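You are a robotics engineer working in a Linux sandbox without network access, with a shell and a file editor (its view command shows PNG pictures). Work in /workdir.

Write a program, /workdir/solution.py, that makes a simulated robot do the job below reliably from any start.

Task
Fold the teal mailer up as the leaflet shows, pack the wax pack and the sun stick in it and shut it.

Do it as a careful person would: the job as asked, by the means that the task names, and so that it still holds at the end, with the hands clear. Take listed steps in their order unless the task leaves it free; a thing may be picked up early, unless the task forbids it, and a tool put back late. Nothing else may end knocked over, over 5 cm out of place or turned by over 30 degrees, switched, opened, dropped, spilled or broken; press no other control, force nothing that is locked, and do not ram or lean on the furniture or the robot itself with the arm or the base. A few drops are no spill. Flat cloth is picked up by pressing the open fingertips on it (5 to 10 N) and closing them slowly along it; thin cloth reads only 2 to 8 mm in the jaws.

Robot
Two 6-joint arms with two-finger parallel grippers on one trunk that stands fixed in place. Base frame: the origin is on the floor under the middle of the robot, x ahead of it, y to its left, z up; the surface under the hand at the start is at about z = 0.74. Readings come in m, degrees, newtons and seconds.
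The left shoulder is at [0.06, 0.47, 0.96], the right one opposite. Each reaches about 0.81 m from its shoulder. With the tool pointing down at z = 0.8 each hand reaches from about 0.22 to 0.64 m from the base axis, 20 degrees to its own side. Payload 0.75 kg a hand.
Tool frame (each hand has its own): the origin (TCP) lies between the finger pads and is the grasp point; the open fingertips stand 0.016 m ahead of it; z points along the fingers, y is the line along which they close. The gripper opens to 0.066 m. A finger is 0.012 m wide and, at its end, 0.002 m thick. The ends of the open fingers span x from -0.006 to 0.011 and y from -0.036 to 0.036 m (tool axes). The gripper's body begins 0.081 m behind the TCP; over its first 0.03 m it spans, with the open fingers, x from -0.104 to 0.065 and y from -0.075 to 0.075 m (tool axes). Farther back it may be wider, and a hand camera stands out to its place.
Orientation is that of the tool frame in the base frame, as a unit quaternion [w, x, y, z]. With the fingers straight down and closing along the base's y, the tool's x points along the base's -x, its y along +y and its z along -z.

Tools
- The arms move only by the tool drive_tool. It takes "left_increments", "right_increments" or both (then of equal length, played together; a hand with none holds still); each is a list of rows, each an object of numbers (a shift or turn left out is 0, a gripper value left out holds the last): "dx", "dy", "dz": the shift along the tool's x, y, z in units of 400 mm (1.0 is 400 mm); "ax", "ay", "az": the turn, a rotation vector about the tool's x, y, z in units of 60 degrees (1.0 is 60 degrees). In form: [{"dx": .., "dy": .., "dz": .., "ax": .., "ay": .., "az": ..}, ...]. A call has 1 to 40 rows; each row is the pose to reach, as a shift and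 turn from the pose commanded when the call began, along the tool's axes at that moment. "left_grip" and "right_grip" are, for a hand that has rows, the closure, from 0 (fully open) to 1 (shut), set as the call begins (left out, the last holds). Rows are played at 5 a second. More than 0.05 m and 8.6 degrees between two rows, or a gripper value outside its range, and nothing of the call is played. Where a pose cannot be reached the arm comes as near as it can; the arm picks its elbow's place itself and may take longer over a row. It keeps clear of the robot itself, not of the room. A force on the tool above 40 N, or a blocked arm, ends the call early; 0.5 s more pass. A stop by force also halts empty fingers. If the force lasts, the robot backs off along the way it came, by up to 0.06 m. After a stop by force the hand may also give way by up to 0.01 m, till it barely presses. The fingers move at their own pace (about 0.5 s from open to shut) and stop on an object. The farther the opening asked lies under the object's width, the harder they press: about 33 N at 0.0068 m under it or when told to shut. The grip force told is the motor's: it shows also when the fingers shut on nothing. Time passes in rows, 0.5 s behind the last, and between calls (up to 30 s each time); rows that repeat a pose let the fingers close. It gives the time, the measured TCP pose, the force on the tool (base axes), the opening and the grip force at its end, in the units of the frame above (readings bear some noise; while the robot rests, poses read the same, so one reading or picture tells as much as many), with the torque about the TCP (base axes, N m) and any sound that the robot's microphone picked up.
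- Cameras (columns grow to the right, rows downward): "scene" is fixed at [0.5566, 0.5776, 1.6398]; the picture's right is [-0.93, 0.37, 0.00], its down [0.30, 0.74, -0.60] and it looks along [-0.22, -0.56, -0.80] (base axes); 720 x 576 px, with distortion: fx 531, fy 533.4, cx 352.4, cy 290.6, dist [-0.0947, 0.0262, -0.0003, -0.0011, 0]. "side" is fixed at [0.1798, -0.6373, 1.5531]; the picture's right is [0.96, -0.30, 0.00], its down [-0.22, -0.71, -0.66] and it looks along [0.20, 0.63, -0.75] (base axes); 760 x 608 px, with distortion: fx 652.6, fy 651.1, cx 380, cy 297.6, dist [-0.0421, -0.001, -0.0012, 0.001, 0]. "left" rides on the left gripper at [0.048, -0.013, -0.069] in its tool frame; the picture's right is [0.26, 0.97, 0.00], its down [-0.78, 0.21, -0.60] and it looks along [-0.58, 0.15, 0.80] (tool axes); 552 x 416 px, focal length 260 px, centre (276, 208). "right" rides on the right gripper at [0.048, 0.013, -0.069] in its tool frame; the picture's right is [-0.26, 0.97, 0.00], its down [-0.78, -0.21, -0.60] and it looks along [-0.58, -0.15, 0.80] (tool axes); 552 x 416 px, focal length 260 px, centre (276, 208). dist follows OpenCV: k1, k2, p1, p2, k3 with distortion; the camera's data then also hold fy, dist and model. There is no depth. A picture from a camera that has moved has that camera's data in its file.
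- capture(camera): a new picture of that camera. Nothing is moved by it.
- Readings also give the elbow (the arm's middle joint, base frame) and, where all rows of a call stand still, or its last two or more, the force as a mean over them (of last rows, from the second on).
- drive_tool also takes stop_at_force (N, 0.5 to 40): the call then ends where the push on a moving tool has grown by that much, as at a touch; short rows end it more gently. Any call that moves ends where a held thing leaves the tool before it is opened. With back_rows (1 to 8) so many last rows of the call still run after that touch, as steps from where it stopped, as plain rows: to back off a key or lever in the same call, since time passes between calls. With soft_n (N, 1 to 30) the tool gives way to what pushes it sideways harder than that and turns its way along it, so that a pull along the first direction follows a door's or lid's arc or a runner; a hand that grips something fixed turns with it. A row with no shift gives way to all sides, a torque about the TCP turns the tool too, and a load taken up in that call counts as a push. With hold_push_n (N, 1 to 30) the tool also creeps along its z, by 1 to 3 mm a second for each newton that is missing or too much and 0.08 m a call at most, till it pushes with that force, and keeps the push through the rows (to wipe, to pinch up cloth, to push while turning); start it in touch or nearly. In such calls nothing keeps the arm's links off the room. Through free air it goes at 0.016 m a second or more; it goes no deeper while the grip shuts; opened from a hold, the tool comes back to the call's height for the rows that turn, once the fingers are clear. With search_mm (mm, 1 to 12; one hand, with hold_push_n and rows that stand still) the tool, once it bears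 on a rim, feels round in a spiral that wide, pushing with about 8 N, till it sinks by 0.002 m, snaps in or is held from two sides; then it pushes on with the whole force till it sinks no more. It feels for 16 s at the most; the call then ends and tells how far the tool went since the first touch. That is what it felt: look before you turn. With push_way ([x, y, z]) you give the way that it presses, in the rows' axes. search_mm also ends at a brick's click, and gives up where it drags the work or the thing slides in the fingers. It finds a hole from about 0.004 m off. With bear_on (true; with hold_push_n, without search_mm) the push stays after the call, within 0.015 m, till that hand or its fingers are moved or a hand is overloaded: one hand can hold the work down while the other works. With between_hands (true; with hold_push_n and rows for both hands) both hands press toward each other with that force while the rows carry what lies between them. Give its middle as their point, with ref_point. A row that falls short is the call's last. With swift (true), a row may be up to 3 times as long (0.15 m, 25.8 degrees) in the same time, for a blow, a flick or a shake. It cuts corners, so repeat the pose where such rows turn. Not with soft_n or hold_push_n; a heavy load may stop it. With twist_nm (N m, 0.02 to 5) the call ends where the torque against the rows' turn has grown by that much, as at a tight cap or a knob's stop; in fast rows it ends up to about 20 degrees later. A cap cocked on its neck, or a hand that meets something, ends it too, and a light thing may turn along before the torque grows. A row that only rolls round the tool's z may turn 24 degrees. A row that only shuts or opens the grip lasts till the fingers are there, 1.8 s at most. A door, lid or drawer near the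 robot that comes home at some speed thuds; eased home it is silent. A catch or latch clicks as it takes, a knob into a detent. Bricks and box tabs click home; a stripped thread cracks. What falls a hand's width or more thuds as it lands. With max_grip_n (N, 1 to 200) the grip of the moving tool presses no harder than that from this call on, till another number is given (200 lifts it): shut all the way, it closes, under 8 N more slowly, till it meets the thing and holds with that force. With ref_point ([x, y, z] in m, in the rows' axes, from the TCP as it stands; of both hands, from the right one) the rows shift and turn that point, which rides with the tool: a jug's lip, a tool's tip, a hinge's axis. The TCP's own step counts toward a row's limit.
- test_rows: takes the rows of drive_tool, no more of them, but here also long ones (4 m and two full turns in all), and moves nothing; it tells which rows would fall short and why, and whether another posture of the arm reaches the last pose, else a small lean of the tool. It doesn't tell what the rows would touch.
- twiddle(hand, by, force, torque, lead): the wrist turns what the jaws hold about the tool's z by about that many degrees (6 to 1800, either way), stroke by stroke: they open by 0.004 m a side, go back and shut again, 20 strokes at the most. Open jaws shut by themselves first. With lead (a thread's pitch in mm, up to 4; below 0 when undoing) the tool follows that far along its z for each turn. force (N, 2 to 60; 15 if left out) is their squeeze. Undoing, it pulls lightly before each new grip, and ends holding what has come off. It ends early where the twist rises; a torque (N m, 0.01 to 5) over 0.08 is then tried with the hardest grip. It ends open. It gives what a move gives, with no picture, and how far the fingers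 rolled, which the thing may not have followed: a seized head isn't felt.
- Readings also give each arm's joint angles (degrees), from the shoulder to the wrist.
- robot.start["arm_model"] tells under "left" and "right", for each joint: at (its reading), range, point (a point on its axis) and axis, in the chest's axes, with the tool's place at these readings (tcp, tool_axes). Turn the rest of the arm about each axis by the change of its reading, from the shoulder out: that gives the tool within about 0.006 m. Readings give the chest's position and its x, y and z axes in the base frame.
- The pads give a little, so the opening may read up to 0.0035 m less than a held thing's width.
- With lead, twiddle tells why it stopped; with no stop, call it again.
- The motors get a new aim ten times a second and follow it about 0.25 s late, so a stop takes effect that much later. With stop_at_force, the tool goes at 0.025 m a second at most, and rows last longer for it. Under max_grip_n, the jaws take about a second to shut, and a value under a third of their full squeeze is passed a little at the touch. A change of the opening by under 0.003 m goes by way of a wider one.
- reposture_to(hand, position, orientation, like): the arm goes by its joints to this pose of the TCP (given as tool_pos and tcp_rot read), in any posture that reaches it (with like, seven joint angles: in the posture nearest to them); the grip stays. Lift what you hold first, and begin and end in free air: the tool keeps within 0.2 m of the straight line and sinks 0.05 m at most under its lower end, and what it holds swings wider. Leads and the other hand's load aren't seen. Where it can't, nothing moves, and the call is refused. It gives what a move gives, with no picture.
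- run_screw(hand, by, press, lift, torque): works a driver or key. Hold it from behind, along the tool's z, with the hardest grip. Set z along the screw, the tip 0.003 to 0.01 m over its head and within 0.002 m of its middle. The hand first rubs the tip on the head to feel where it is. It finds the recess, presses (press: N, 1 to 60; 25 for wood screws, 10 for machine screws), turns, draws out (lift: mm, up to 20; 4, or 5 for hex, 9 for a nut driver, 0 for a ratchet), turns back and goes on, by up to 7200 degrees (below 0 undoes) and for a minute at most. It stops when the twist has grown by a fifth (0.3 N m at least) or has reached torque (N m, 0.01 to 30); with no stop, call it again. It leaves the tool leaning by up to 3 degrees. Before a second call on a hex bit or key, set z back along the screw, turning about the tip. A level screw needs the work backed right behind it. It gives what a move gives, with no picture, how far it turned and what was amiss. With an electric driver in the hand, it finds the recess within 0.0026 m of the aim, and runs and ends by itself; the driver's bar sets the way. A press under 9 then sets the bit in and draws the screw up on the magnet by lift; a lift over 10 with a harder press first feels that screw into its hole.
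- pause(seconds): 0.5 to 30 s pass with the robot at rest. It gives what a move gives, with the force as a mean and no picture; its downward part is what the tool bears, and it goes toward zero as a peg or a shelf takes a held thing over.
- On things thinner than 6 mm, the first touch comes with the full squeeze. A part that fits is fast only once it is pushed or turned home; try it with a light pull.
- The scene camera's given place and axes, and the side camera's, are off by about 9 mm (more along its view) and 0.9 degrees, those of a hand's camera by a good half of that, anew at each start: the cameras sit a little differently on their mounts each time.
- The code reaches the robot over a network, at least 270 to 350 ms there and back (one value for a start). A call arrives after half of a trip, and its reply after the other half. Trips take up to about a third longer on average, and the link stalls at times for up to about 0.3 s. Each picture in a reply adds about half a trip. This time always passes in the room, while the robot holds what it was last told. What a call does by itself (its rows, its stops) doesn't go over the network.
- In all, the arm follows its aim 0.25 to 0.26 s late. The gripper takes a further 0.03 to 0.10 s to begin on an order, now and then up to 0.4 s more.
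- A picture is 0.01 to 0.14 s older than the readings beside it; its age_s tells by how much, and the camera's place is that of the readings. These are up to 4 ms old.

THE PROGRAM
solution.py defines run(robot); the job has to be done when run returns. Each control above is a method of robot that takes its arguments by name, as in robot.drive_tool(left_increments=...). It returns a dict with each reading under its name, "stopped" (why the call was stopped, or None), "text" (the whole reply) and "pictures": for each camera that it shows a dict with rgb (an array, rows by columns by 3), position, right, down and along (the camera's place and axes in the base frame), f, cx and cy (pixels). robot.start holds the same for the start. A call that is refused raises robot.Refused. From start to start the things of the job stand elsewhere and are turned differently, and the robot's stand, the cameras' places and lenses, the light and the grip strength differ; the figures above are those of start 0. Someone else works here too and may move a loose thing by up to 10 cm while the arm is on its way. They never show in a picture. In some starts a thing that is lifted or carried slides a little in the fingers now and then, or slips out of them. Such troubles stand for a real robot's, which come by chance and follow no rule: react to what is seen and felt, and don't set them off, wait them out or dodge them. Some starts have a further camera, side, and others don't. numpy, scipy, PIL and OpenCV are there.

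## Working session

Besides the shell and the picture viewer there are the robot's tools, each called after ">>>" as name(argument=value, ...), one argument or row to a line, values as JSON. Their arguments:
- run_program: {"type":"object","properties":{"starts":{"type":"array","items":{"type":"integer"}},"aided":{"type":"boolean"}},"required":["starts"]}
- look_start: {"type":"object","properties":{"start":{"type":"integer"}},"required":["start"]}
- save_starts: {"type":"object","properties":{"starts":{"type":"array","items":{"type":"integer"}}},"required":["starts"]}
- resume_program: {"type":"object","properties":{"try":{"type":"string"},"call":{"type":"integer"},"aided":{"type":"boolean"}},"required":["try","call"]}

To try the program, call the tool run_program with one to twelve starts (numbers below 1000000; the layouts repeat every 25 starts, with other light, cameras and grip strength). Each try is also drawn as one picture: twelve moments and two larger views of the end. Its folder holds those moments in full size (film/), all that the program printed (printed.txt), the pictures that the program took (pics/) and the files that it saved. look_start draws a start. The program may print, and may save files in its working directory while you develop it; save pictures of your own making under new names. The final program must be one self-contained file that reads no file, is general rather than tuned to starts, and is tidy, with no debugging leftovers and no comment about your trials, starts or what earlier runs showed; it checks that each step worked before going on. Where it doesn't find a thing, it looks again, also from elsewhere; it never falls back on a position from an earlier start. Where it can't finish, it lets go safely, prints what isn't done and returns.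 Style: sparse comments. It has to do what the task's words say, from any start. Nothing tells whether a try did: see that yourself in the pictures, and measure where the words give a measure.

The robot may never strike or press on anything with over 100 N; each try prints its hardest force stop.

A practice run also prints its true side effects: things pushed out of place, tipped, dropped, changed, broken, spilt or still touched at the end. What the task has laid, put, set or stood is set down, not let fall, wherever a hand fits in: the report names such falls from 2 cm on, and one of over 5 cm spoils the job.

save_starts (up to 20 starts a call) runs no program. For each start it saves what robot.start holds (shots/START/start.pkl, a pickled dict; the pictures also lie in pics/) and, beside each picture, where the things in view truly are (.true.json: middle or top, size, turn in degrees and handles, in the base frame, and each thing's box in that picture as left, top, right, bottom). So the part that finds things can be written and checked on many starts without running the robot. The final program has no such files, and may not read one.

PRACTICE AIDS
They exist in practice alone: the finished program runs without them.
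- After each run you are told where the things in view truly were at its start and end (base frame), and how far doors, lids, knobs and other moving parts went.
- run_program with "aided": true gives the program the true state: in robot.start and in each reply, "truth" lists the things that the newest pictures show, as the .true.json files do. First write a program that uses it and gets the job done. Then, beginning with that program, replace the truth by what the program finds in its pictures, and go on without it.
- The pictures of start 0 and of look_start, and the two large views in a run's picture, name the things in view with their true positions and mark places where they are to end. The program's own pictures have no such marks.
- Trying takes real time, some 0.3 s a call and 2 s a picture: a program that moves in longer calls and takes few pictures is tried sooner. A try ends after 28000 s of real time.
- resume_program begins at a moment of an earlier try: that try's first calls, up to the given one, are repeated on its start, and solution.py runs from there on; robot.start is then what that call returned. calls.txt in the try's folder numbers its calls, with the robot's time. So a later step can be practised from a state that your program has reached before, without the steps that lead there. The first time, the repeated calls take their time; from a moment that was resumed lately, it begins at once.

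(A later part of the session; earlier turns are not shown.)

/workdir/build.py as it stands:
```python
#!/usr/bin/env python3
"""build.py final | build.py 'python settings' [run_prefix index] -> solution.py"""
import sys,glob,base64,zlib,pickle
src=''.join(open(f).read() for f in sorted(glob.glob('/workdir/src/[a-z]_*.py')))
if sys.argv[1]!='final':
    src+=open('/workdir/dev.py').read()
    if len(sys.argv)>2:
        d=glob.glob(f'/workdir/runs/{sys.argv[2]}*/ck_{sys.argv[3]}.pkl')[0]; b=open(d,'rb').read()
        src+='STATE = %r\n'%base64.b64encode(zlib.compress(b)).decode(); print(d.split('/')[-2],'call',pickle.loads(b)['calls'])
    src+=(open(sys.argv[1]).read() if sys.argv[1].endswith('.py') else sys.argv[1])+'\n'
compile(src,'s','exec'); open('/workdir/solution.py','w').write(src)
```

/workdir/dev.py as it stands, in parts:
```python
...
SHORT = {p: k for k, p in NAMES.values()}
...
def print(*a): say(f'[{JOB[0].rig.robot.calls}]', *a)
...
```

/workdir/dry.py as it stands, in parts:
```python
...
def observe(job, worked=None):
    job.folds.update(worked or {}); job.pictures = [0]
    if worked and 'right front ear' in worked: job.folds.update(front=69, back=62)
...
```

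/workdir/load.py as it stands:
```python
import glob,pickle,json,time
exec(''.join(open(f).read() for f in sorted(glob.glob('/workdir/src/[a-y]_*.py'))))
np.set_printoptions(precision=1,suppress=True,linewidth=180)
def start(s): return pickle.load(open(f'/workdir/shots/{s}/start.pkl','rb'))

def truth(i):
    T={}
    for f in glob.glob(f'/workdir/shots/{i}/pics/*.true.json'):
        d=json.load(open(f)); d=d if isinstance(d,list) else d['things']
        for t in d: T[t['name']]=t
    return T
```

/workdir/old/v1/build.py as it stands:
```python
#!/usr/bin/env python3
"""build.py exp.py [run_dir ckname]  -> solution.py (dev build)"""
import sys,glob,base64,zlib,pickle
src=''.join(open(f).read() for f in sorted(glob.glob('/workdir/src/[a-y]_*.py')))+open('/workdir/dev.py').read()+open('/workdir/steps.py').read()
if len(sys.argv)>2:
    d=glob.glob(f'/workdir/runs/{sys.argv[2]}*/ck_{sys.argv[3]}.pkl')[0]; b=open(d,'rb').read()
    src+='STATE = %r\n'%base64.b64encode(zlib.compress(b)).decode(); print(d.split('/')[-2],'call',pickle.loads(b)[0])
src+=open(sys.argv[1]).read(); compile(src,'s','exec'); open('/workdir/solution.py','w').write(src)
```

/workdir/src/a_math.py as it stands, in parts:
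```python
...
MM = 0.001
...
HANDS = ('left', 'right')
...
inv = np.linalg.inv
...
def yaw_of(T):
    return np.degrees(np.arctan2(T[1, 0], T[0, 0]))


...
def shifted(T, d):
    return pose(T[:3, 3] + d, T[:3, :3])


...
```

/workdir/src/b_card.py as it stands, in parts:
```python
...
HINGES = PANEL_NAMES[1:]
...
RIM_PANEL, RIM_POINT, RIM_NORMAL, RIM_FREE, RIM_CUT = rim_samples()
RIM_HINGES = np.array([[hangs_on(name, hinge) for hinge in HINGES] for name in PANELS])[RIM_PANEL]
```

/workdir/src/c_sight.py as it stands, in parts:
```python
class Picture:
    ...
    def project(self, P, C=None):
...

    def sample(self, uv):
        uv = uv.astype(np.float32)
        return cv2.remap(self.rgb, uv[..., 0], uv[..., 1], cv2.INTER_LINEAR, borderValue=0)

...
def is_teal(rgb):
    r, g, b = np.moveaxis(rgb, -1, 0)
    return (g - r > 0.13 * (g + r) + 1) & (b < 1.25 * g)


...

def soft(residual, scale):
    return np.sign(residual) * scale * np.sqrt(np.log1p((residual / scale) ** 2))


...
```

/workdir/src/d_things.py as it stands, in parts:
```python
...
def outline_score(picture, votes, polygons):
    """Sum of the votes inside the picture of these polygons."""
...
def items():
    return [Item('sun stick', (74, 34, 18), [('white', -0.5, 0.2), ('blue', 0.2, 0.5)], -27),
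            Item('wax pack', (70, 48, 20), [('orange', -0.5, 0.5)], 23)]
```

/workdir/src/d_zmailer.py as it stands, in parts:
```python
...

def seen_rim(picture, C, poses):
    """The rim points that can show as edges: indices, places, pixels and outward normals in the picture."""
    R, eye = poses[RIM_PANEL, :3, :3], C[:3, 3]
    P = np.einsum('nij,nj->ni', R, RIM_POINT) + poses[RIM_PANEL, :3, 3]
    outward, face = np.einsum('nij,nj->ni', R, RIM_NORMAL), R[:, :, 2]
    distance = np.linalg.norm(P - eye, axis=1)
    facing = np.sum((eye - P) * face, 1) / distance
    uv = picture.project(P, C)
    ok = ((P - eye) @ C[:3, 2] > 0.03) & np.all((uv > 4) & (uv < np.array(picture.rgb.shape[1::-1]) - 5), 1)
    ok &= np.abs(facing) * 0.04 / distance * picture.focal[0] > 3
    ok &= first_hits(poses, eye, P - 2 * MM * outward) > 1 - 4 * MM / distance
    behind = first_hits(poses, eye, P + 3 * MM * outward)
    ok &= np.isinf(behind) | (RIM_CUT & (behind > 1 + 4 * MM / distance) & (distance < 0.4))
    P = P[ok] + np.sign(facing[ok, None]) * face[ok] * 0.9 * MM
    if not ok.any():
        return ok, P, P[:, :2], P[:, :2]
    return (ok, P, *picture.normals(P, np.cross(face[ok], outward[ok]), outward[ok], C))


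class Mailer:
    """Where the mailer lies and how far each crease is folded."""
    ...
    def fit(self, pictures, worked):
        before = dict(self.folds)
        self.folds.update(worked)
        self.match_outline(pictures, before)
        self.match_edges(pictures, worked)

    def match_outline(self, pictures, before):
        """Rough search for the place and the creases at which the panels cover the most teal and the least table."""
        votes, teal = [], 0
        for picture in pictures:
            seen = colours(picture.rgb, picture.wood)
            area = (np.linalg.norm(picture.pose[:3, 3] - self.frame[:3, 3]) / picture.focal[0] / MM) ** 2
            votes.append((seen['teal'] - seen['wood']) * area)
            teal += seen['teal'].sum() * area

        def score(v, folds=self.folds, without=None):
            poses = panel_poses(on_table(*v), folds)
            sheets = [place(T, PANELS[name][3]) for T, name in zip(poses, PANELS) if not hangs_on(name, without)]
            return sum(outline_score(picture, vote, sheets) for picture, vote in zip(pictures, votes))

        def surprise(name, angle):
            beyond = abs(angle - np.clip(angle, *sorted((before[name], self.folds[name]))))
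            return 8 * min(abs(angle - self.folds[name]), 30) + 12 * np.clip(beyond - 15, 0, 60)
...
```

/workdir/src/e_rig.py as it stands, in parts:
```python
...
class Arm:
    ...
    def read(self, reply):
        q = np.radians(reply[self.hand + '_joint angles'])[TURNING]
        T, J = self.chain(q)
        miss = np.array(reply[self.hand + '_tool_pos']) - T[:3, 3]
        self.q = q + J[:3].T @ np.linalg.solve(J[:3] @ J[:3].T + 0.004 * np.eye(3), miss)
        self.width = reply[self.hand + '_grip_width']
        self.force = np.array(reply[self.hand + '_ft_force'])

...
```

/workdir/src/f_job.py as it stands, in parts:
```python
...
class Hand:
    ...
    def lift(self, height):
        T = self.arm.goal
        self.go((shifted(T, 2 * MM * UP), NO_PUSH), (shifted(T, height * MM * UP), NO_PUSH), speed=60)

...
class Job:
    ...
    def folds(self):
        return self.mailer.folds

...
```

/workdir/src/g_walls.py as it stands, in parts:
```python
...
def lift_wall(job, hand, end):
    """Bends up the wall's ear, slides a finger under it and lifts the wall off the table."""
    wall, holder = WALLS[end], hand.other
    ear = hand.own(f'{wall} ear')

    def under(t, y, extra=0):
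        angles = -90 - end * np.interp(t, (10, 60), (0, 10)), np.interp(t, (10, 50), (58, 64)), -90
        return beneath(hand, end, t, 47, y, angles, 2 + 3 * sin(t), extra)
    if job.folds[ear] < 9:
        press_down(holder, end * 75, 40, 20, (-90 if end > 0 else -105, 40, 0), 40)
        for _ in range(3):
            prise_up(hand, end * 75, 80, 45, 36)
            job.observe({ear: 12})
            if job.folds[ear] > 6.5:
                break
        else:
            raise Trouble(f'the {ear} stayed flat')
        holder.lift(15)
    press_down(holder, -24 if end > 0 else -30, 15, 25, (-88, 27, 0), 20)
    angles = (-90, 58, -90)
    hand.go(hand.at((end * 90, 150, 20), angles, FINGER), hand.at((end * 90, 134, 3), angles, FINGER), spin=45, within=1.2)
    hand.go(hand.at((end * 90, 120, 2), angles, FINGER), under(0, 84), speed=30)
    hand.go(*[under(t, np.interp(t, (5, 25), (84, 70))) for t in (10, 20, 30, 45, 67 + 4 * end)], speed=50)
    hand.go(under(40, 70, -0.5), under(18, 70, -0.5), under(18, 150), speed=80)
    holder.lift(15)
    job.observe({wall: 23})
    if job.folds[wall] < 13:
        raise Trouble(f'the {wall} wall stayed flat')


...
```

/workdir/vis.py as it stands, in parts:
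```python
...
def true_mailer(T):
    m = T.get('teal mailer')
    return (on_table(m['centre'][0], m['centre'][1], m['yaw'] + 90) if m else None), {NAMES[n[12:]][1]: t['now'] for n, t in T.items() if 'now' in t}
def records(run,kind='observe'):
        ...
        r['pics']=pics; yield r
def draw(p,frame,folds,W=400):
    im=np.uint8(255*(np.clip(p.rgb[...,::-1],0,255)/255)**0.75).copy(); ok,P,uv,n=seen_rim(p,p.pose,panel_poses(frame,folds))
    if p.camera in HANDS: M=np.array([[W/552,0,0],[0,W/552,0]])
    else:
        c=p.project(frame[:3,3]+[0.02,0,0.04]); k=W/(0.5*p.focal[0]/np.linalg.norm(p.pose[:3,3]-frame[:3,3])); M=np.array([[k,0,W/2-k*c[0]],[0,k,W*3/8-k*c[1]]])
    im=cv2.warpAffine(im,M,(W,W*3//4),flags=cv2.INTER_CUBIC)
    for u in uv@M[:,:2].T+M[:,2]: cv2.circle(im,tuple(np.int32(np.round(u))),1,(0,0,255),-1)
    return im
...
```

```bash
cd /workdir; for r in runs/066_*; do echo $r $(ls $r/pics | grep -c side.png) ; done; for s in 102 105 107 110 111 113 114 115 116; do ./lg.py 066_start$s 3 6; done
```

```text
runs/066_start101 55
runs/066_start102 46
runs/066_start104 51
runs/066_start105 44
runs/066_start107 42
runs/066_start108 52
runs/066_start110 47
runs/066_start111 50
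runs/066_start113 44
runs/066_start114 42
runs/066_start115 48
runs/066_start116 46
066_start102 =3[81] strok @379,-38,23 strok @363,-19,11 strok @354,-9,4 · rbe=6 · rbe=25 · B=22 · B=86 lbe=-20 rbe=-15 =4[176] strok @381,-7,11 strok strok @408,-6,4 · lfe=10 !rfe+21 · F=19 ri=3 · F=88 B=82 lfe=-3 rfe=-8 !lfe+17 =5[269] · B=69 lbe=102 · F=74 lfe=96 =6[302] · rbe=103 · rfe=98
066_start105 =3[73] strok ri=-0 @345,-27,9 strok @357,-8,2 · lbe=7 · lbe=26 · B=21 Tk=5 !F+12,B-8 [146] raising the back wall: the back wall stayed flat [158] attempt Tk=-1 · B=86 lbe=-7 rbe=-16 =4[180] strok @404,-3,0 · lfe=12 · F=22 · F=86 B=83 lfe=-2 =5[246] · B=68 lbe=103 !F-12 · F=72 lfe=95 =6[279] · li=4 rbe=103 · B=65 li=1 rfe=94
066_start107 =3[71] strok @401,-41,26 strok @366,-5,1 · lbe=6 · B=21 lbe=12 · B=83 Lid=8 lbe=-18 rbe=-18 =4[145] strok @372,-3,1 strok @407,-2,1 · lfe=11 ri=4 · F=21 · F=87 lfe=-2 ri=0 rfe=-5 @410,-4,1 =5[224] · B=69 lbe=103 ri=5 · F=73 lfe=96 ri=0 =6[256] · rbe=103 · rfe=97
066_start110 =3[79] strok @402,54,-41 strok @398,41,-22 strok @367,7,-2 · rbe=6 · rbe=22 !lbe-19 · B=20 lw=3 · B=84 lbe=-10 rbe=-3 @364,8,-3 =4[178] strok @394,6,-7 strok B=81 @408,3,-3 · lfe=16 !rt-8 · F=20 ri=4 · F=87 lfe=-2 rfe=-8 @411,1,-4 =5[258] · B=65 lbe=98 lw=0 · F=72 lfe=95 =6[289] · rbe=103 · rfe=100 !lt-8
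066_start111 =3[83] strok @398,37,-29 strok @372,10,-7 strok @361,2,-2 · lbe=7 · B=22 lbe=12 · B=85 lbe=-12 rbe=-13 =4[170] strok @365,1,0 strok @387,0,-5 strok @393,0,-6 strok @397,0,-8 strok @393,2,-7 strok strok @406,1,-2 · lfe=11 · F=24 · F=87 lfe=-2 rfe=-7 @409,1,-3 =5[305] · B=68 lbe=103 · F=73 lfe=99 =6[341] · rbe=103 · rfe=94
066_start113 =3[71] strok @366,-10,7 strok @362,-7,2 · lbe=6 · lbe=24 · B=22 · B=84 Lid=6 lbe=-10 rbe=-17 =4[159] strok @368,-5,3 strok @393,-4,6 strok @410,-5,1 · lfe=5 · F=22 lfe=12 ri=3 · F=87 lfe=-2 rfe=-6 @413,-7,2 =5[250] · B=69 lbe=103 · F=73 lfe=95 =6[284] · rbe=103 · rfe=97
066_start114 =3[84] strok ri=0 @370,10,-7 !rt-8 · !rt-8 · lbe=7 !rt-8,ri+9 · B=20 lbe=12 ri=12 !rt-10 · B=87 lbe=-19 ri=-0 rbe=-19 !ri+11,rt-11 =4[161] strok @412,3,-3 !ri+11,rt-10 · !ri+10,rt-9 · lfe=7 ri=6 · F=21 lfe=12 · F=88 B=83 lfe=-4 ri=-0 rfe=-8 @416,1,-2 =5[225] · B=70 lbe=103 ri=4 !F-20 · F=75 lfe=93 ri=-0 =6[256] · li=4 rbe=103 !lfe-17 · B=67 li=1 rfe=98
066_start115 =3[85] strok @363,-17,6 · lbe=6 · lbe=21 · B=20 !F+17,B-10 [145] raising the back wall: the back wall stayed flat [157] attempt B=0 @366,-17,6 !ri+8,rfe+17,lfe+34,F+35 · !rfe+21,lfe+27,F+34 · B=27 @363,-16,6 · B=83 Lid=8 lbe=-13 rbe=-18 =4[192] strok @377,-4,4 strok @390,-2,7 strok @413,-2,3 · lfe=7 · lfe=20 · F=21 · F=85 lfe=-3 =5[293] · B=70 lbe=103 ri=3 !F-19 · F=71 lfe=98 ri=-0 =6[325] · lfe=94 rbe=103 · rfe=98
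066_start116 =3[71] strok @424,-45,40 strok @404,-45,28 strok @379,-37,20 strok @371,-18,9 strok @360,-8,2 · rbe=5 · rbe=26 · B=22 li=3 !lo-14,lt-9 · B=86 Lid=4 lbe=-20 rbe=-14 !li+8,lt-11 =4[191] strok @361,-4,3 !li+8,lt-11 strok @406,-5,1 !ri-8,li+8,lt-11 · !li+8,ri-8,lt-10 · li=0 lfe=15 ri=-6 !lt-9,li+9 · F=21 !lt-8,li+9 · F=88 B=83 lfe=-2 ri=1 rfe=-7 @409,-7,1 !li+9,lt-8 =5[264] · !li+8,lt-9 · B=69 lbe=101 ri=-4 !lt-9 · F=74 lfe=95 ri=1 !li+8,lt-9 =6[298] · !lt-10 · li=5 rbe=102 !lt-12 · li=1 rfe=100 !lt-12
```

```bash
cd /workdir; for d in shots/*; do echo -n "$(basename $d):$(ls $d/pics $d 2>/dev/null| grep -c 'side.png') "; done; echo; for d in runs/*; do n=$(ls $d/pics 2>/dev/null | grep -c '000_side.png'); [ $n = 0 ] && echo -n "$d "; done; echo; python3 vis.py 066_start101 293,307,326
```

```text
0:1 1:1 10:1 11:1 12:1 13:1 14:1 15:1 16:1 17:1 18:1 19:1 2:1 20:1 21:1 22:1 23:1 24:1 3:1 4:1 5:1 6:1 7:1 8:1 9:1 
runs/003_start20 runs/004_start18 runs/004_start6 runs/005_start18 runs/006_start18 runs/007_start6 runs/008_start6 runs/009_start6 runs/010_start6 runs/011_start6 runs/012_start6 runs/013_start6 runs/014_start6 runs/015_start6 runs/016_start6 runs/017_start6 runs/018_start6 runs/019_start6 runs/020_start6 runs/021_start6 runs/022_start6 runs/023_start6 runs/024_start6 runs/025_start6 runs/026_start6 runs/027_start6 runs/028_start6 runs/029_start6 runs/030_start6 runs/031_start6 runs/032_start6 runs/033_start6 runs/034_start6 runs/035_start6 runs/036_start6 runs/037_start6 runs/038_start6 runs/039_start6 runs/040_start6 runs/041_start6 runs/042_start6 runs/043_start6 runs/046_start3 runs/047_start3 runs/048_start3 runs/050_start3 runs/051_start3 runs/053_start3 runs/054_start3 runs/056_start3 runs/057_start3 runs/059_start17 runs/060_start17 runs/061_start17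 runs/062_start17 runs/063_start17 runs/064_start17 runs/065_start17 
293 0.80 fold_ears -2.8 1.4 -0.0 F65(85)
307 0.86 fold_ears -1.8 0.9 0.3 ri7(0) lfe86(26)
326 0.87 fold_ears -3.0 0.4 0.1 lfe85(26)
066_start101 3 fits 1.5 s each; quality [0.8, 0.86, 0.87]
```

View /workdir/tmp/m.png

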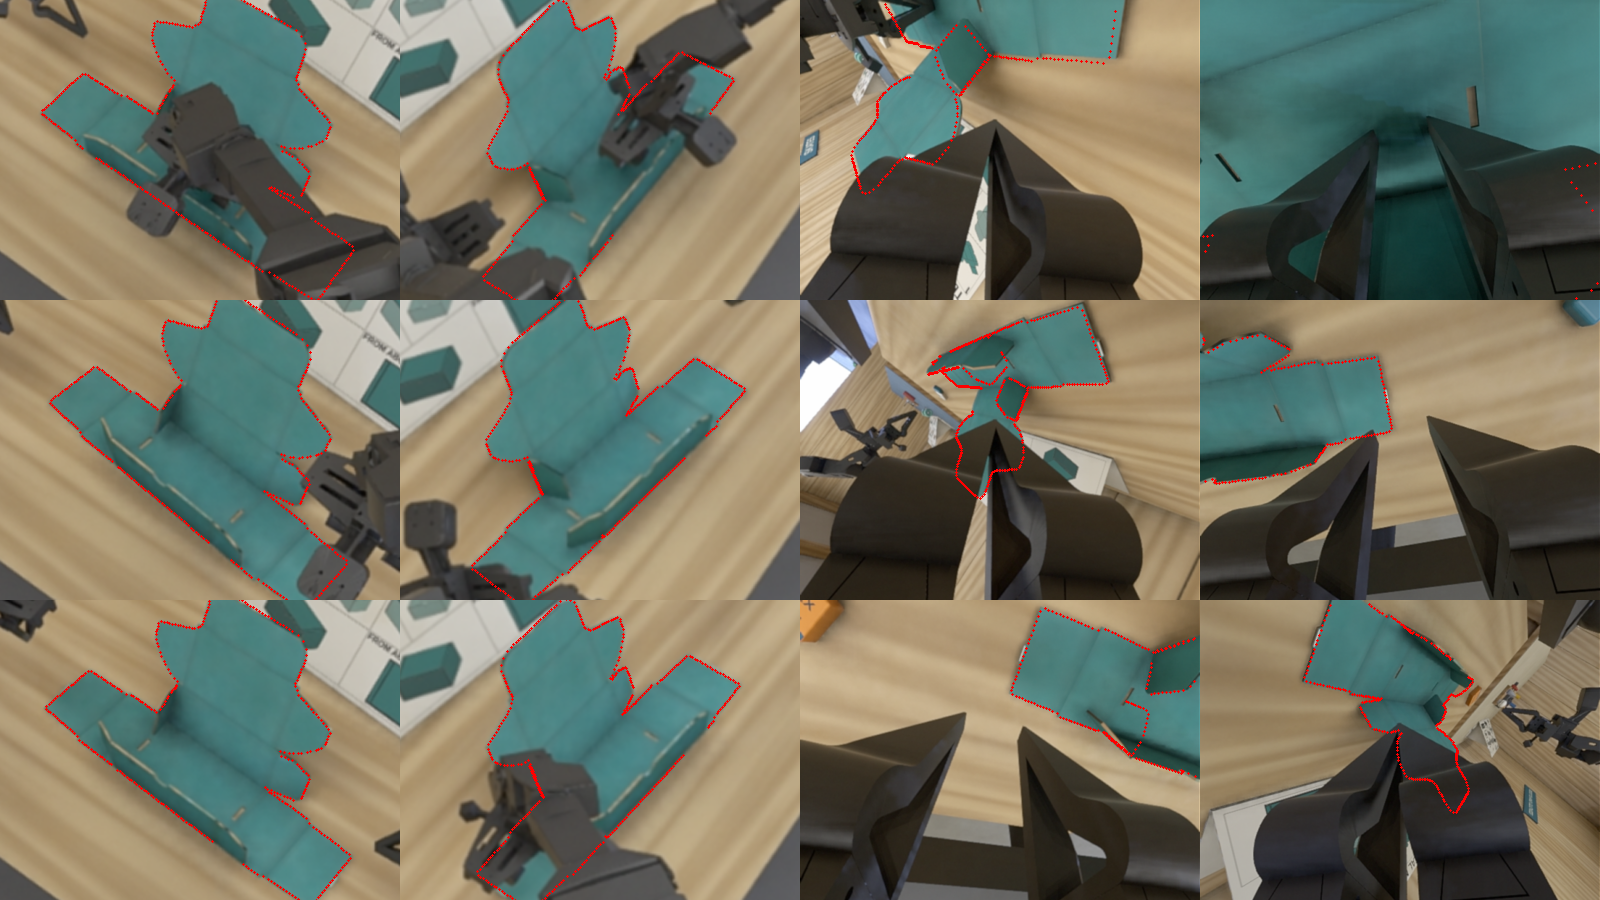

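```bash
cd /workdir; cat load.py; cat > tmp/lines.py <<'E'
import sys; sys.argv=['x']
exec(open('/workdir/vis.py').read().split("if __name__")[0])
def pale_lines(picture):
    size = 15 if picture.camera in HANDS else 5
    disc = cv2.getStructuringElement(cv2.MORPH_ELLIPSE, (size, size))
    ground = cv2.morphologyEx(picture.rgb, cv2.MORPH_OPEN, disc)
    rise = (picture.rgb[..., 0] - ground[..., 0]) / (ground[..., 1] + 10)
    return np.clip(rise / 0.15 - 0.7, 0, 1) * is_teal(ground)
rows=[]
for run,calls in (('066_start101',(293,307)),('066_start116',(298,)),('066_start105',(279,))):
  for r in records(run):
    if r['call'] in calls:
        row=[]
        for p in r['pics']():
            L=pale_lines(p); q=Picture.__new__(Picture); q.__dict__.update(p.__dict__); q.rgb=p.rgb*0.6; q.rgb[...,0]+=L*200
            F,K=true_mailer(r['truth'])
            row.append(draw(q,shifted(r['after'][0],[0,0,-5]) if 0 else r['after'][0],K))
        rows.append(np.hstack(row))
cv2.imwrite('/workdir/tmp/m.png',np.vstack(rows))
E
sed -i 's/    for u in uv@M/    if DOTS:\n      for u in uv@M/; s/^def draw/DOTS=True\ndef draw/' vis.py; sed -i 's/^rows=\[\]/rows=[]; DOTS=False/' tmp/lines.py; python3 tmp/lines.py
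```

```text
import glob,pickle,json,time
exec(''.join(open(f).read() for f in sorted(glob.glob('/workdir/src/[a-y]_*.py'))))
np.set_printoptions(precision=1,suppress=True,linewidth=180)
def start(s): return pickle.load(open(f'/workdir/shots/{s}/start.pkl','rb'))

def truth(i):
    T={}
    for f in glob.glob(f'/workdir/shots/{i}/pics/*.true.json'):
        d=json.load(open(f)); d=d if isinstance(d,list) else d['things']
        for t in d: T[t['name']]=t
    return T
```

View /workdir/tmp/m.png

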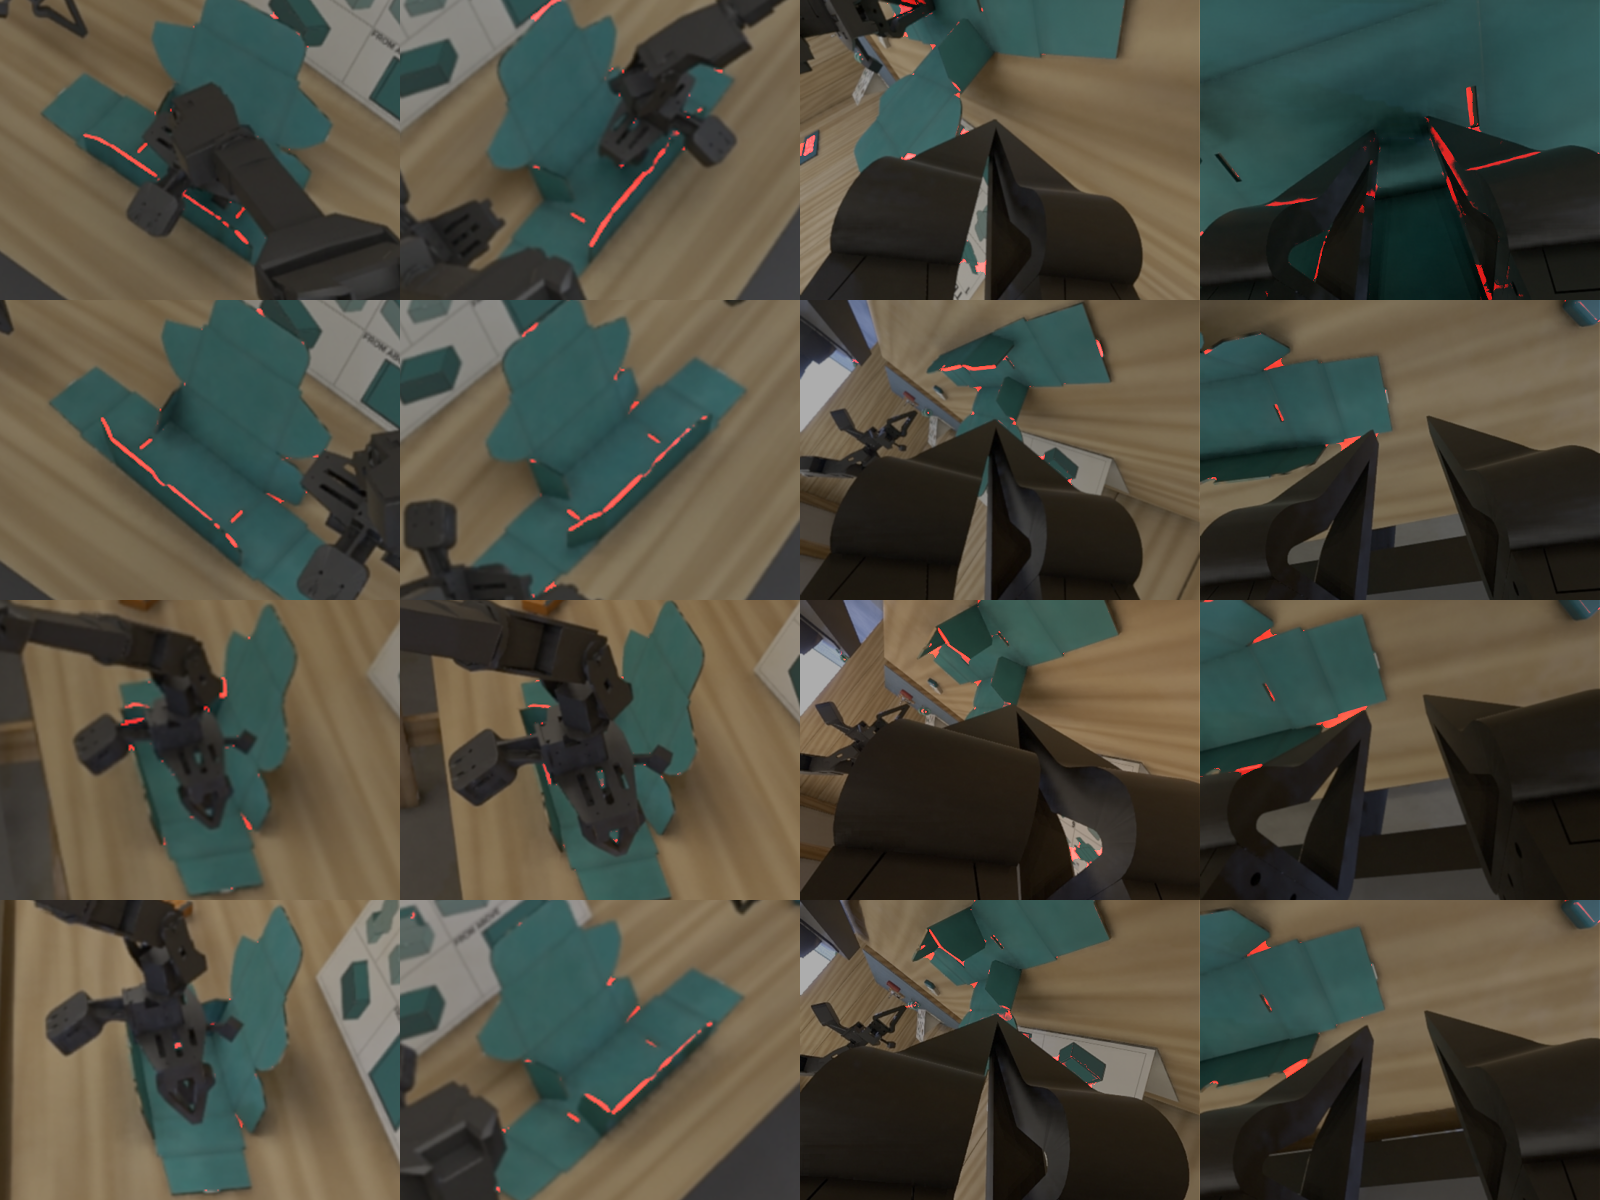

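```bash
cd /workdir; python3 - <<'E'
import re
p='src/c_sight.py'; s=open(p).read()
s=s.replace('''def soft(residual, scale):''','''def near_pale_lines(picture, tolerance):
    """How near each pixel lies to a thin pale line on teal, as the card's cut edges show from above."""
    disc = cv2.getStructuringElement(cv2.MORPH_ELLIPSE, (15, 15) if picture.camera in HANDS else (5, 5))
    ground = cv2.morphologyEx(picture.rgb, cv2.MORPH_OPEN, disc)
    line = is_teal(ground) & (picture.rgb[..., 0] - ground[..., 0] > 0.18 * (ground[..., 1] + 10))
    return np.exp(-(cv2.distanceTransform(np.uint8(~line), cv2.DIST_L2, 3) / tolerance) ** 2)


def soft(residual, scale):''')
open(p,'w').write(s)
p='src/b_card.py'; s=open(p).read()
s=s.replace('''RIM_HINGES = ''','''FRONT_EDGE = RIM_FREE & (RIM_POINT[:, 0] < -95 * MM)
RIM_HINGES = ''')
open(p,'w').write(s)
p='src/d_zmailer.py'; s=open(p).read()
s=s.replace('''        votes, teal = [], 0
''','''        votes, lines, teal = [], [], 0
''')
s=s.replace('''            teal += seen['teal'].sum() * area
''','''            lines.append(near_pale_lines(picture, 2.5 / np.sqrt(area)))
            teal += seen['teal'].sum() * area
''')
s=s.replace('''            return sum(outline_score(picture, vote, sheets) for picture, vote in zip(pictures, votes))

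        def surprise''','''            edge = on_panels(poses, FRONT_EDGE)
            return sum(outline_score(picture, vote, sheets) + 25 * picture.sample(picture.project(edge[None]), line).sum()
                       for picture, vote, line in zip(pictures, votes, lines))

        def surprise''')
s=s.replace('''def seen_rim(picture, C, poses):''','''def on_panels(poses, chosen=slice(None)):
    T = poses[RIM_PANEL[chosen]]
    return np.einsum('nij,nj->ni', T[:, :3, :3], RIM_POINT[chosen]) + T[:, :3, 3]


def seen_rim(picture, C, poses):''')
s=s.replace('''    R, eye = poses[RIM_PANEL, :3, :3], C[:3, 3]
    P = np.einsum('nij,nj->ni', R, RIM_POINT) + poses[RIM_PANEL, :3, 3]
''','''    P, R, eye = on_panels(poses), poses[RIM_PANEL, :3, :3], C[:3, 3]
''')
open(p,'w').write(s)
p='src/c_sight.py'; s=open(p).read()
s=s.replace('''    def sample(self, uv):
        uv = uv.astype(np.float32)
        return cv2.remap(self.rgb, uv''','''    def sample(self, uv, layer=None):
        uv = uv.astype(np.float32)
        return cv2.remap(self.rgb if layer is None else layer, uv''')
open(p,'w').write(s)
E
cat > vis2.py <<'E'
"""vis2.py runs [tags]: refit, with the truth as the state before; prints old and new errors"""
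exec(open('/workdir/vis.py').read().split("if __name__")[0])
from multiprocessing import Pool
cv2.setNumThreads(1)
HELD={}
def one(run):
    out=[]; prev=None; n=0
    for r in records(run):
        F,K=true_mailer(r['truth']); tag=r['tag'].split(':')[0]
        if len(sys.argv)>2 and tag not in sys.argv[2].split(','): continue
        m=Mailer(r['before'][0]); m.folds=dict(r['before'][1]); P=r['pics']()
        m.held={k for k in HINGES if abs(r['after'][1][k]-r['before'][1][k])<0.05 and r['before'][1][k]>60}
        if 'NOSIDE' in os.environ: P=[p for p in P if p.camera!='side']
        m.fit(P,r['worked'] or {}); n+=1
        if F is None: continue
        lim=lambda k: 16 if 'ear' in k else 8
        bad=[f'{SHORT[k]}{m.folds[k]:.0f}/{r["after"][1][k]:.0f}({v:.0f})' for k,v in K.items() if k not in m.held and max(abs(m.folds[k]-v),abs(r['after'][1][k]-v))>lim(k) and k.split()[-1] not in('top','inner')]
        e=inv(r['after'][0])@m.frame
        if np.hypot(*e[:2,3])>2*MM or abs(yaw_of(e))>1.2: bad.append(f'moved {e[0,3]*1e3:.1f} {e[1,3]*1e3:.1f} {yaw_of(e):.1f}')
        if bad: out.append(f'{r["call"]}:'+','.join(bad))
    return f'{run} {n}: '+' '.join(out)
import os
runs=[d.split('/')[-1] for p in sys.argv[1].split(',') for d in sorted(glob.glob(f'/workdir/runs/{p}*'))]
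with Pool(2) as pool:
    for s in pool.imap(one,runs): print(s,flush=True)
E
export OMP_NUM_THREADS=1 OPENBLAS_NUM_THREADS=1; time timeout 560 python3 vis2.py 066
```

```text
066_start101 53: 293:F80/65(85) 307:lfe23/86(26) 319:lfe85/85(26) 326:lfe85/85(26) 341:F80/65(85) 355:lfe26/85(26) 364:lfe100/100(26) 373:lfe99/99(26) 388:lfe100/100(26) 433:lfe101/101(26) 452:lfe101/101(26) 474:lfe101/101(26) 494:lfe100/100(26) 511:lfe100/100(26) 519:lfe100/100(26) 542:lfe100/100(26) 554:lfe99/99(26) 561:lfe99/99(26) 573:lfe99/99(26) 592:lfe99/99(26) 604:lfe98/98(26) 611:lfe98/98(26) 623:lfe98/98(26) 632:lfe97/97(26) 644:lfe97/97(26) 656:lfe97/97(26)
066_start102 44: 232:rfe21/21(0) 269:lfe-0/14(-3)
066_start104 49: 
066_start105 42: 146:F13/13(0),B13/13(21) 266:F73/73(85)
066_start107 40: 
066_start108 50: 
066_start110 45: 147:lbe-18/-18(1)
066_start111 48: 
066_start113 42: 
066_start114 40: 243:F83/67(87) 279:lfe75/75(93)
066_start115 46: 145:F17/17(0),B9/9(20) 157:rfe17/17(0),lfe34/34(0),F35/35(0) 164:rfe21/21(0),lfe27/27(0),F35/35(0) 311:F71/66(85)
066_start116 44: 176:lo-14/-14(0) 381:lo-9/-9(0) 412:ro105/97(90)
real	8m48.256s
user	16m27.265s
sys	0m3.023s
```

```bash
cd /workdir; python3 vis.py 066_start115 145,157; cp tmp/m.png tmp/a.png; python3 vis.py 066_start105 146;  python3 -c "
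import cv2,numpy as np
cv2.imwrite('/workdir/tmp/m.png',np.vstack([cv2.imread('/workdir/tmp/a.png'),cv2.imread('/workdir/tmp/m.png')]))"; sed -n '/== 3/,/== 4/p' runs/066_start115/full.txt | cut -c1-200
```

```text
145 0.80 lift_wall 1.4 -0.3 -0.3 F17(0) lt7(-0) B9(20) lfe11(0)
157 0.75 attempt -0.7 -1.6 -0.3 ri8(-0) rfe17(0) lfe34(0) F35(0)
066_start115 2 fits 6.1 s each; quality [0.75, 0.8]
146 0.80 lift_wall 3.9 2.9 -0.1 F13(0) rfe7(0) B13(21)
066_start105 1 fits 1.5 s each; quality [0.8]
== 3 raising the back wall (call 85, 184 s)
[98] stroke:1128  | 363 -17 6  || err 1.6 -1.3 -0.2 
[105] raise_wall:1229  | 363 -17 6  || err 1.4 -1.4 -0.1 
[119] lift_wall:1176 lbe=6 | 363 -17 6  || err 2.2 -0.3 -0.1 
[131] lift_wall:1176 lbe=21 | 363 -17 6  || err 2.3 -0.4 -0.1 
[145] lift_wall:1189 B=20 | 364 -17 6  || err 1.4 -0.3 -0.3 F+17 rfe+5 lt+7 B-10 lfe+10
[145] raising the back wall: the back wall stayed flat
[157] attempt:1003 B=0 | 366 -17 6  || err -0.7 -1.6 -0.3 ri+8 rfe+17 lfe+34 F+35
   [157] sun stick 0.69 438 -434 -54 || err 3.6 -1.2 -4.5 z=0.749 tilt=0 box: 29 -417 -55
   [157] wax pack 0.53 435 436 -130 || err 1.3 -1.5 0.2 z=0.75 tilt=0 box: 112 446 44
[164] raise_wall:1229  | 366 -17 6  || err -0.5 -2.1 -0.4 ri+5 rfe+21 lfe+27 F+34
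[177] lift_wall:1189 B=27 | 363 -16 6  || err 2.1 -0.6 -0.2 li+5
[192] raise_wall:1238 B=83 Lid=8 lbe=-13 rbe=-18 | 362 -17 6  || err 3.0 -1.9 -0.3 
== 4 raising the front wall (call 192, 424 s)
```

View /workdir/tmp/m.png

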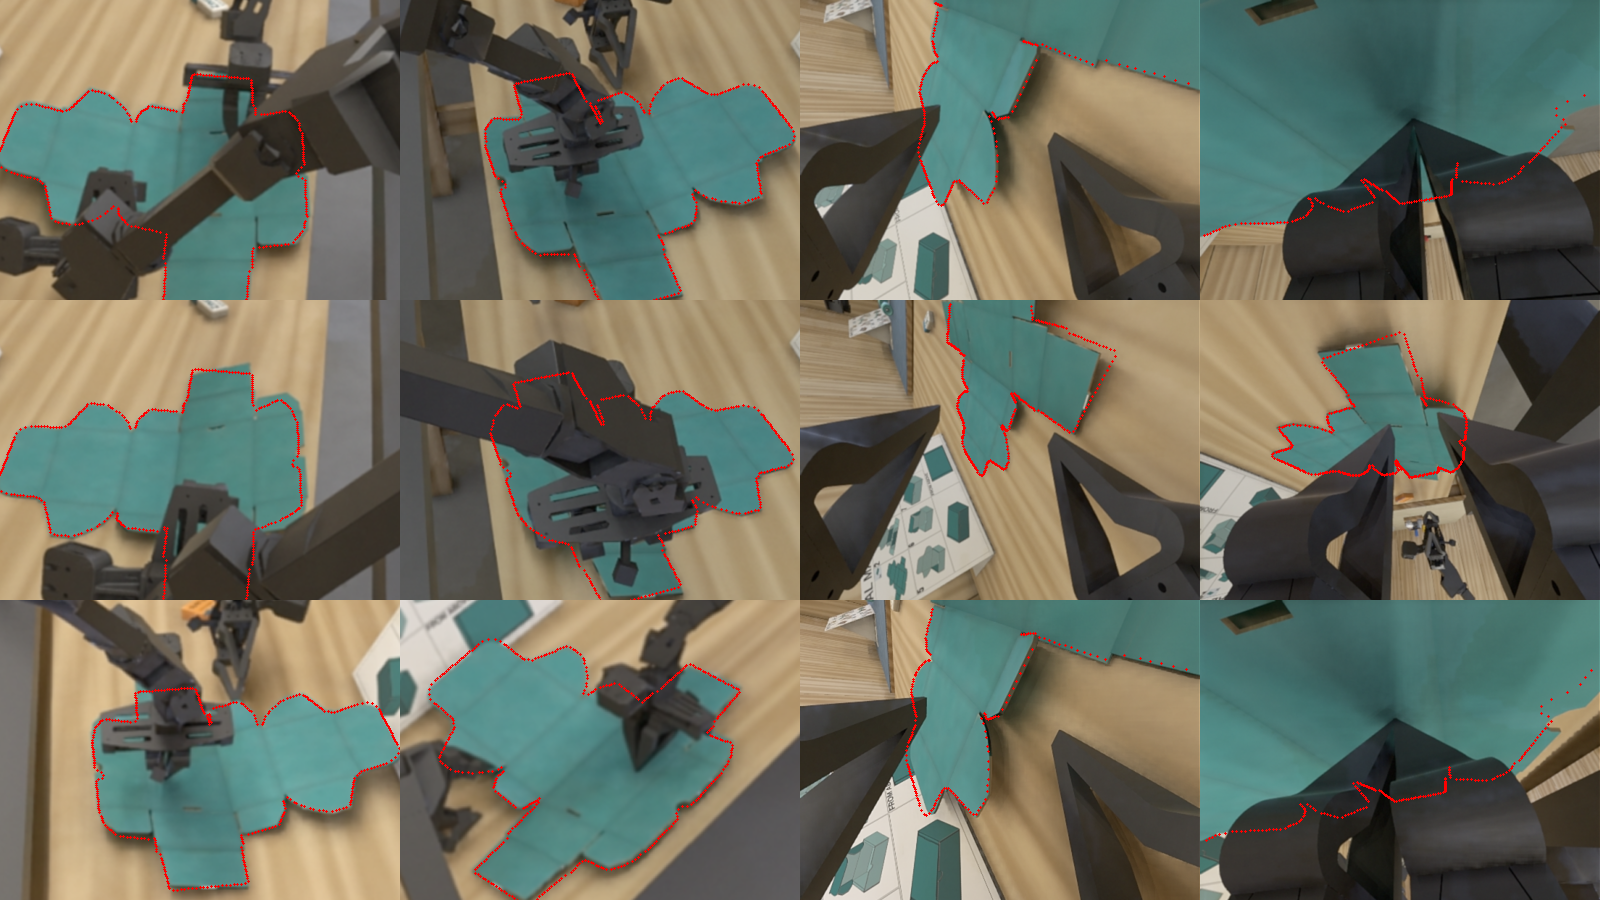

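```bash
cd /workdir; python3 - <<'E'
p='src/g_walls.py'; s=open(p).read()
s=s.replace('''    holder.lift(15)
    job.observe({wall: 23})
''','''    job.observe({wall: 23})
    holder.lift(15)
''')
open(p,'w').write(s)
E
./build.py 'WATCH=["fold_ear"]; SPLIT=2; STOP=6; once(); CAMS=["scene","side"]
_fe=fold_ear
def fold_ear(job,hand,end):
    if end<0: job.folds["front"]=65
    _fe(job,hand,end)' 066_start101 5
```

```text
066_start101 call 273
```

>>> resume_program(
  try="066_start101",
  call=273,
  aided=true,
)

```text
start 101: the program ran to its end; ended at 743 s after 90 calls; force stops 0; side effects: none; picture: runs/067_start101/film.png
truly, at the start (base frame, m): teal mailer middle [0.37, -0.109, 0.741], turned 17.0 degrees; wax pack middle [0.444, 0.335, 0.75], turned -148.0 degrees; teal mailer inside top [0.368, -0.105, 0.743], turned 17.0 degrees; sun stick middle [0.438, -0.315, 0.749], turned 163.0 degrees; teal mailer lid middle [0.322, 0.043, 0.741], turned to -0.0 degrees (shut 90.0, open 0.0); teal mailer right lid wing middle [0.413, 0.071, 0.741], turned to 0.0 degrees (shut 90.0, open 0.0); teal mailer tuck flap middle [0.3, 0.115, 0.741], turned to -0.0 degrees (shut 90.0, open 0.0); teal mailer back wall middle [0.346, -0.032, 0.741], turned to -0.0 degrees (shut 90.0, open 0.0); teal mailer right back ear middle [0.443, -0.004, 0.741], turned to 0.0 degrees (shut 90.0, open 0.0); teal mailer left lid wing middle [0.232, 0.015, 0.741], turned to 0.0 degrees (shut 90.0, open 0.0); teal mailer left back ear middle [0.249, -0.064, 0.741], turned to 0.0 degrees (shut 90.0, open 0.0); teal mailer front wall middle [0.393, -0.186, 0.741], turned to 0.0 degrees (shut 90.0, open 0.0); teal mailer right outer wall middle [0.479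, -0.075, 0.741], turned to -0.0 degrees (shut 90.0, open 0.0); teal mailer left front ear middle [0.296, -0.215, 0.741], turned to -0.0 degrees (shut 90.0, open 0.0); teal mailer right front ear middle [0.49, -0.154, 0.741], turned to -0.0 degrees (shut 90.0, open 0.0); teal mailer right wall top middle [0.513, -0.064, 0.741], turned to -0.0 degrees (shut 90.0, open 0.0)
truly, at the end (base frame, m): teal mailer middle [0.428, -0.007, 0.742], turned -98.0 degrees; wax pack middle [0.44, 0.431, 0.75], turned -129.0 degrees; teal mailer inside top [0.432, -0.007, 0.743], turned -98.0 degrees; sun stick middle [0.44, -0.439, 0.749], turned 130.0 degrees; teal mailer right inner wall middle [0.403, -0.189, 0.742], turned to 0.3 degrees (shut 90.0, open 0.0); teal mailer right wall top middle [0.407, -0.155, 0.742], turned to 0.8 degrees (shut 90.0, open 0.0); teal mailer right lid wing middle [0.496, -0.112, 0.846], turned to -0.8 degrees (shut 90.0, open 0.0); teal mailer left inner wall middle [0.454, 0.175, 0.743], turned to 0.9 degrees (shut 90.0, open 0.0); teal mailer right front ear middle [0.363, -0.1, 0.771], turned to -0.8 degrees (shut 90.0, open 0.0); teal mailer right outer wall middle [0.412, -0.12, 0.742], turned to 0.0 degrees (shut 90.0, open 0.0); teal mailer left wall top middle [0.449, 0.142, 0.742], turned to 0.9 degrees (shut 90.0, open 0.0); teal mailer right back ear middle [0.479, -0.115, 0.768], turned to -19.7 degrees (shut 90.0, open 0.0); teal mailer left front ear middle [0.4, 0.098, 0.772], turned to 25.9 degrees (shut 90.0, open 0.0); teal mailer left outer wall middle [0.444, 0.107, 0.742], turned to -0.0 degrees (shut 90.0, open 0.0); teal mailer left lid wing middle [0.522, 0.076, 0.847], turned to 0.8 degrees (shut 90.0, open 0.0); teal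 mailer left back ear middle [0.477, 0.062, 0.776], turned to 103.2 degrees (shut 90.0, open 0.0)
truly, parts that move: teal mailer lid turns from 90 (shut) to 0 (open) degrees: -0 at the start, -0.7 to 13.9 on the way, 0.3 at the end; teal mailer right lid wing turns from 90 (shut) to 0 (open) degrees: 0 at the start, -1 to 0.5 on the way, -0.8 at the end; teal mailer tuck flap turns from 90 (shut) to 0 (open) degrees: -0 at the start, -0 to 0.5 on the way, 0.3 at the end; teal mailer back wall turns from 90 (shut) to 0 (open) degrees: -0 at the start, -0 to 86.2 on the way, 72.5 at the end; teal mailer right back ear turns from 90 (shut) to 0 (open) degrees: 0 at the start, -39.5 to 0.5 on the way, -19.7 at the end; teal mailer left lid wing turns from 90 (shut) to 0 (open) degrees: 0 at the start, 0 to 1.5 on the way, 0.8 at the end; teal mailer left back ear turns from 90 (shut) to 0 (open) degrees: 0 at the start, -40.7 to 172 on the way, 103.2 at the end; teal mailer front wall turns from 90 (shut) to 0 (open) degrees: 0 at the start, 0 to 142.3 on the way, 84.9 at the end
[363] Not done: folding the left ears; folding the right ears; folding the right side; folding the left side; packing the sun stick; packing the wax pack; folding the wings and the tuck; shutting the lid
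calls 363 clock 740.6 F=85 B=72 Lid=-0 Tk=-2 lo=-1 lt=1 li=3 lfe=26 lbe=103 lw=1 ro=-1 rt=-0 ri=0 rfe=1 rbe=-20 rw=-0
```

```bash
cd /workdir; ./lg.py 067_start101 0 99; ./mm.py 067 16 4 400 scene,side 2
```

```text
067_start101 =5[273] · F=87 B=83 lbe=-5 rbe=-20 @418,2,-2 
 [284] fold_ear l tip [ 70.8 145.7 23. ] miss [-3.1 -4.3 -0.5] f [-8. 2. 4.] w 0.1 
 [291] fold_ear l tip [ 72. 115.4 14.3] miss [-0.8 0.4 -1.7] f [ 8. -3. -6.] w 0.1 
 [294] fold_ear l tip [ 43.7 109.8 15.6] miss [-2.2 -1.7 -3.2] f [ 9. -4. -7.] w 0.1 lbe=27 
 [297] fold_ear l tip [23.5 91. 19.5] miss [-2. -1.1 -1.8] f [ 7. -3. -8.] w 0.1 lbe=75 
 [300] fold_ear l tip [24.8 68.2 22.9] miss [-0.4 0.6 -1.6] f [-4. 6. 3.] w 0.1 lbe=117 B=77 
 [303] fold_ear l tip [37.8 56. 22.5] miss [-1.3 -0.9 -0.8] f [-8. 5. 4.] w 0.1 lbe=152 B=72 
 [306] fold_ear l tip [44.8 54.5 20.4] miss [-0.6 -0.1 -0.7] f [-8. 4. 5.] w 0.1 lbe=171 
 [310] fold_ear l tip [23.4 65.1 23.8] miss [-1.7 -2.5 -0.6] f [ 6. -6. -5.] w 0.1 lbe=118 
 [313] fold_ear l tip [ 22.2 148.7 29.2] miss [ 0. -1.3 -0.5] f [ 6. -4. -7.] w 0.1 lbe=103 
 [316] fold_ear l tip [ 38.3 198.6 91.1] miss [-1.5 -1.4 -1.9] f [-1. 0. -6.] w 0.1 · ri=4 
 [323] fold_ear l tip [-81.2 146.3 17.1] miss [-1.7 -3.7 1.1] f [-4. 2. 4.] w 0.1 
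 [328] fold_ear l tip [-76.4 114.7 15.1] miss [-0.3 -0.3 -0.9] f [ 4. -4. -8.] w 0.1 
 [331] fold_ear l tip [-51.6 111. 18.3] miss [-0.1 -0.5 -0.6] f [-6. 4. 4.] w 0.1 lfe=17 
 [334] fold_ear l tip [-44.1 91.1 22. ] miss [-11.3 -1.1 -5.6] f [-13. 11. 5.] w 0.1 lfe=41 F=94 
 [337] fold_ear l tip [-34. 77.4 22.4] miss [-3.7 9.7 -6.4] f [-15. 20. 10.] w 0.1 lfe=32 @427,-7,-8 
 [340] fold_ear l tip [-31.6 76.5 21.1] miss [ 9. 19.6 -2.8] f [-13. 23. 14.] w 0.1 lfe=45 
 [343] fold_ear l tip [-31.3 76.3 20.4] miss [12.4 20.7 -2.1] f [-12. 23. 13.] w 0.1 
 [347] fold_ear l tip [-32.2 75.4 17.9] miss [ -1.9 7.8 -10.8] f [ 7. 4. -9.] w 0.1 lfe=31 
 [350] fold_ear l tip [-32.7 148.2 36.6] miss [-0.3 -1.8 -0.1] f [ 6. -3. -6.] w 0.1 F=85 lfe=26 
 [353] fold_ear l tip [-69.6 197.9 93.3] miss [-0.7 -2.1 2. ] f [ 7. -2. -5.] w 0.1 ri=0 · [363] Not done: folding the left ears; folding the right ears; folding the right side; folding the left side; packing the sun stick; packing the wax pack; folding the wings and the tuck; shutting the lid
```

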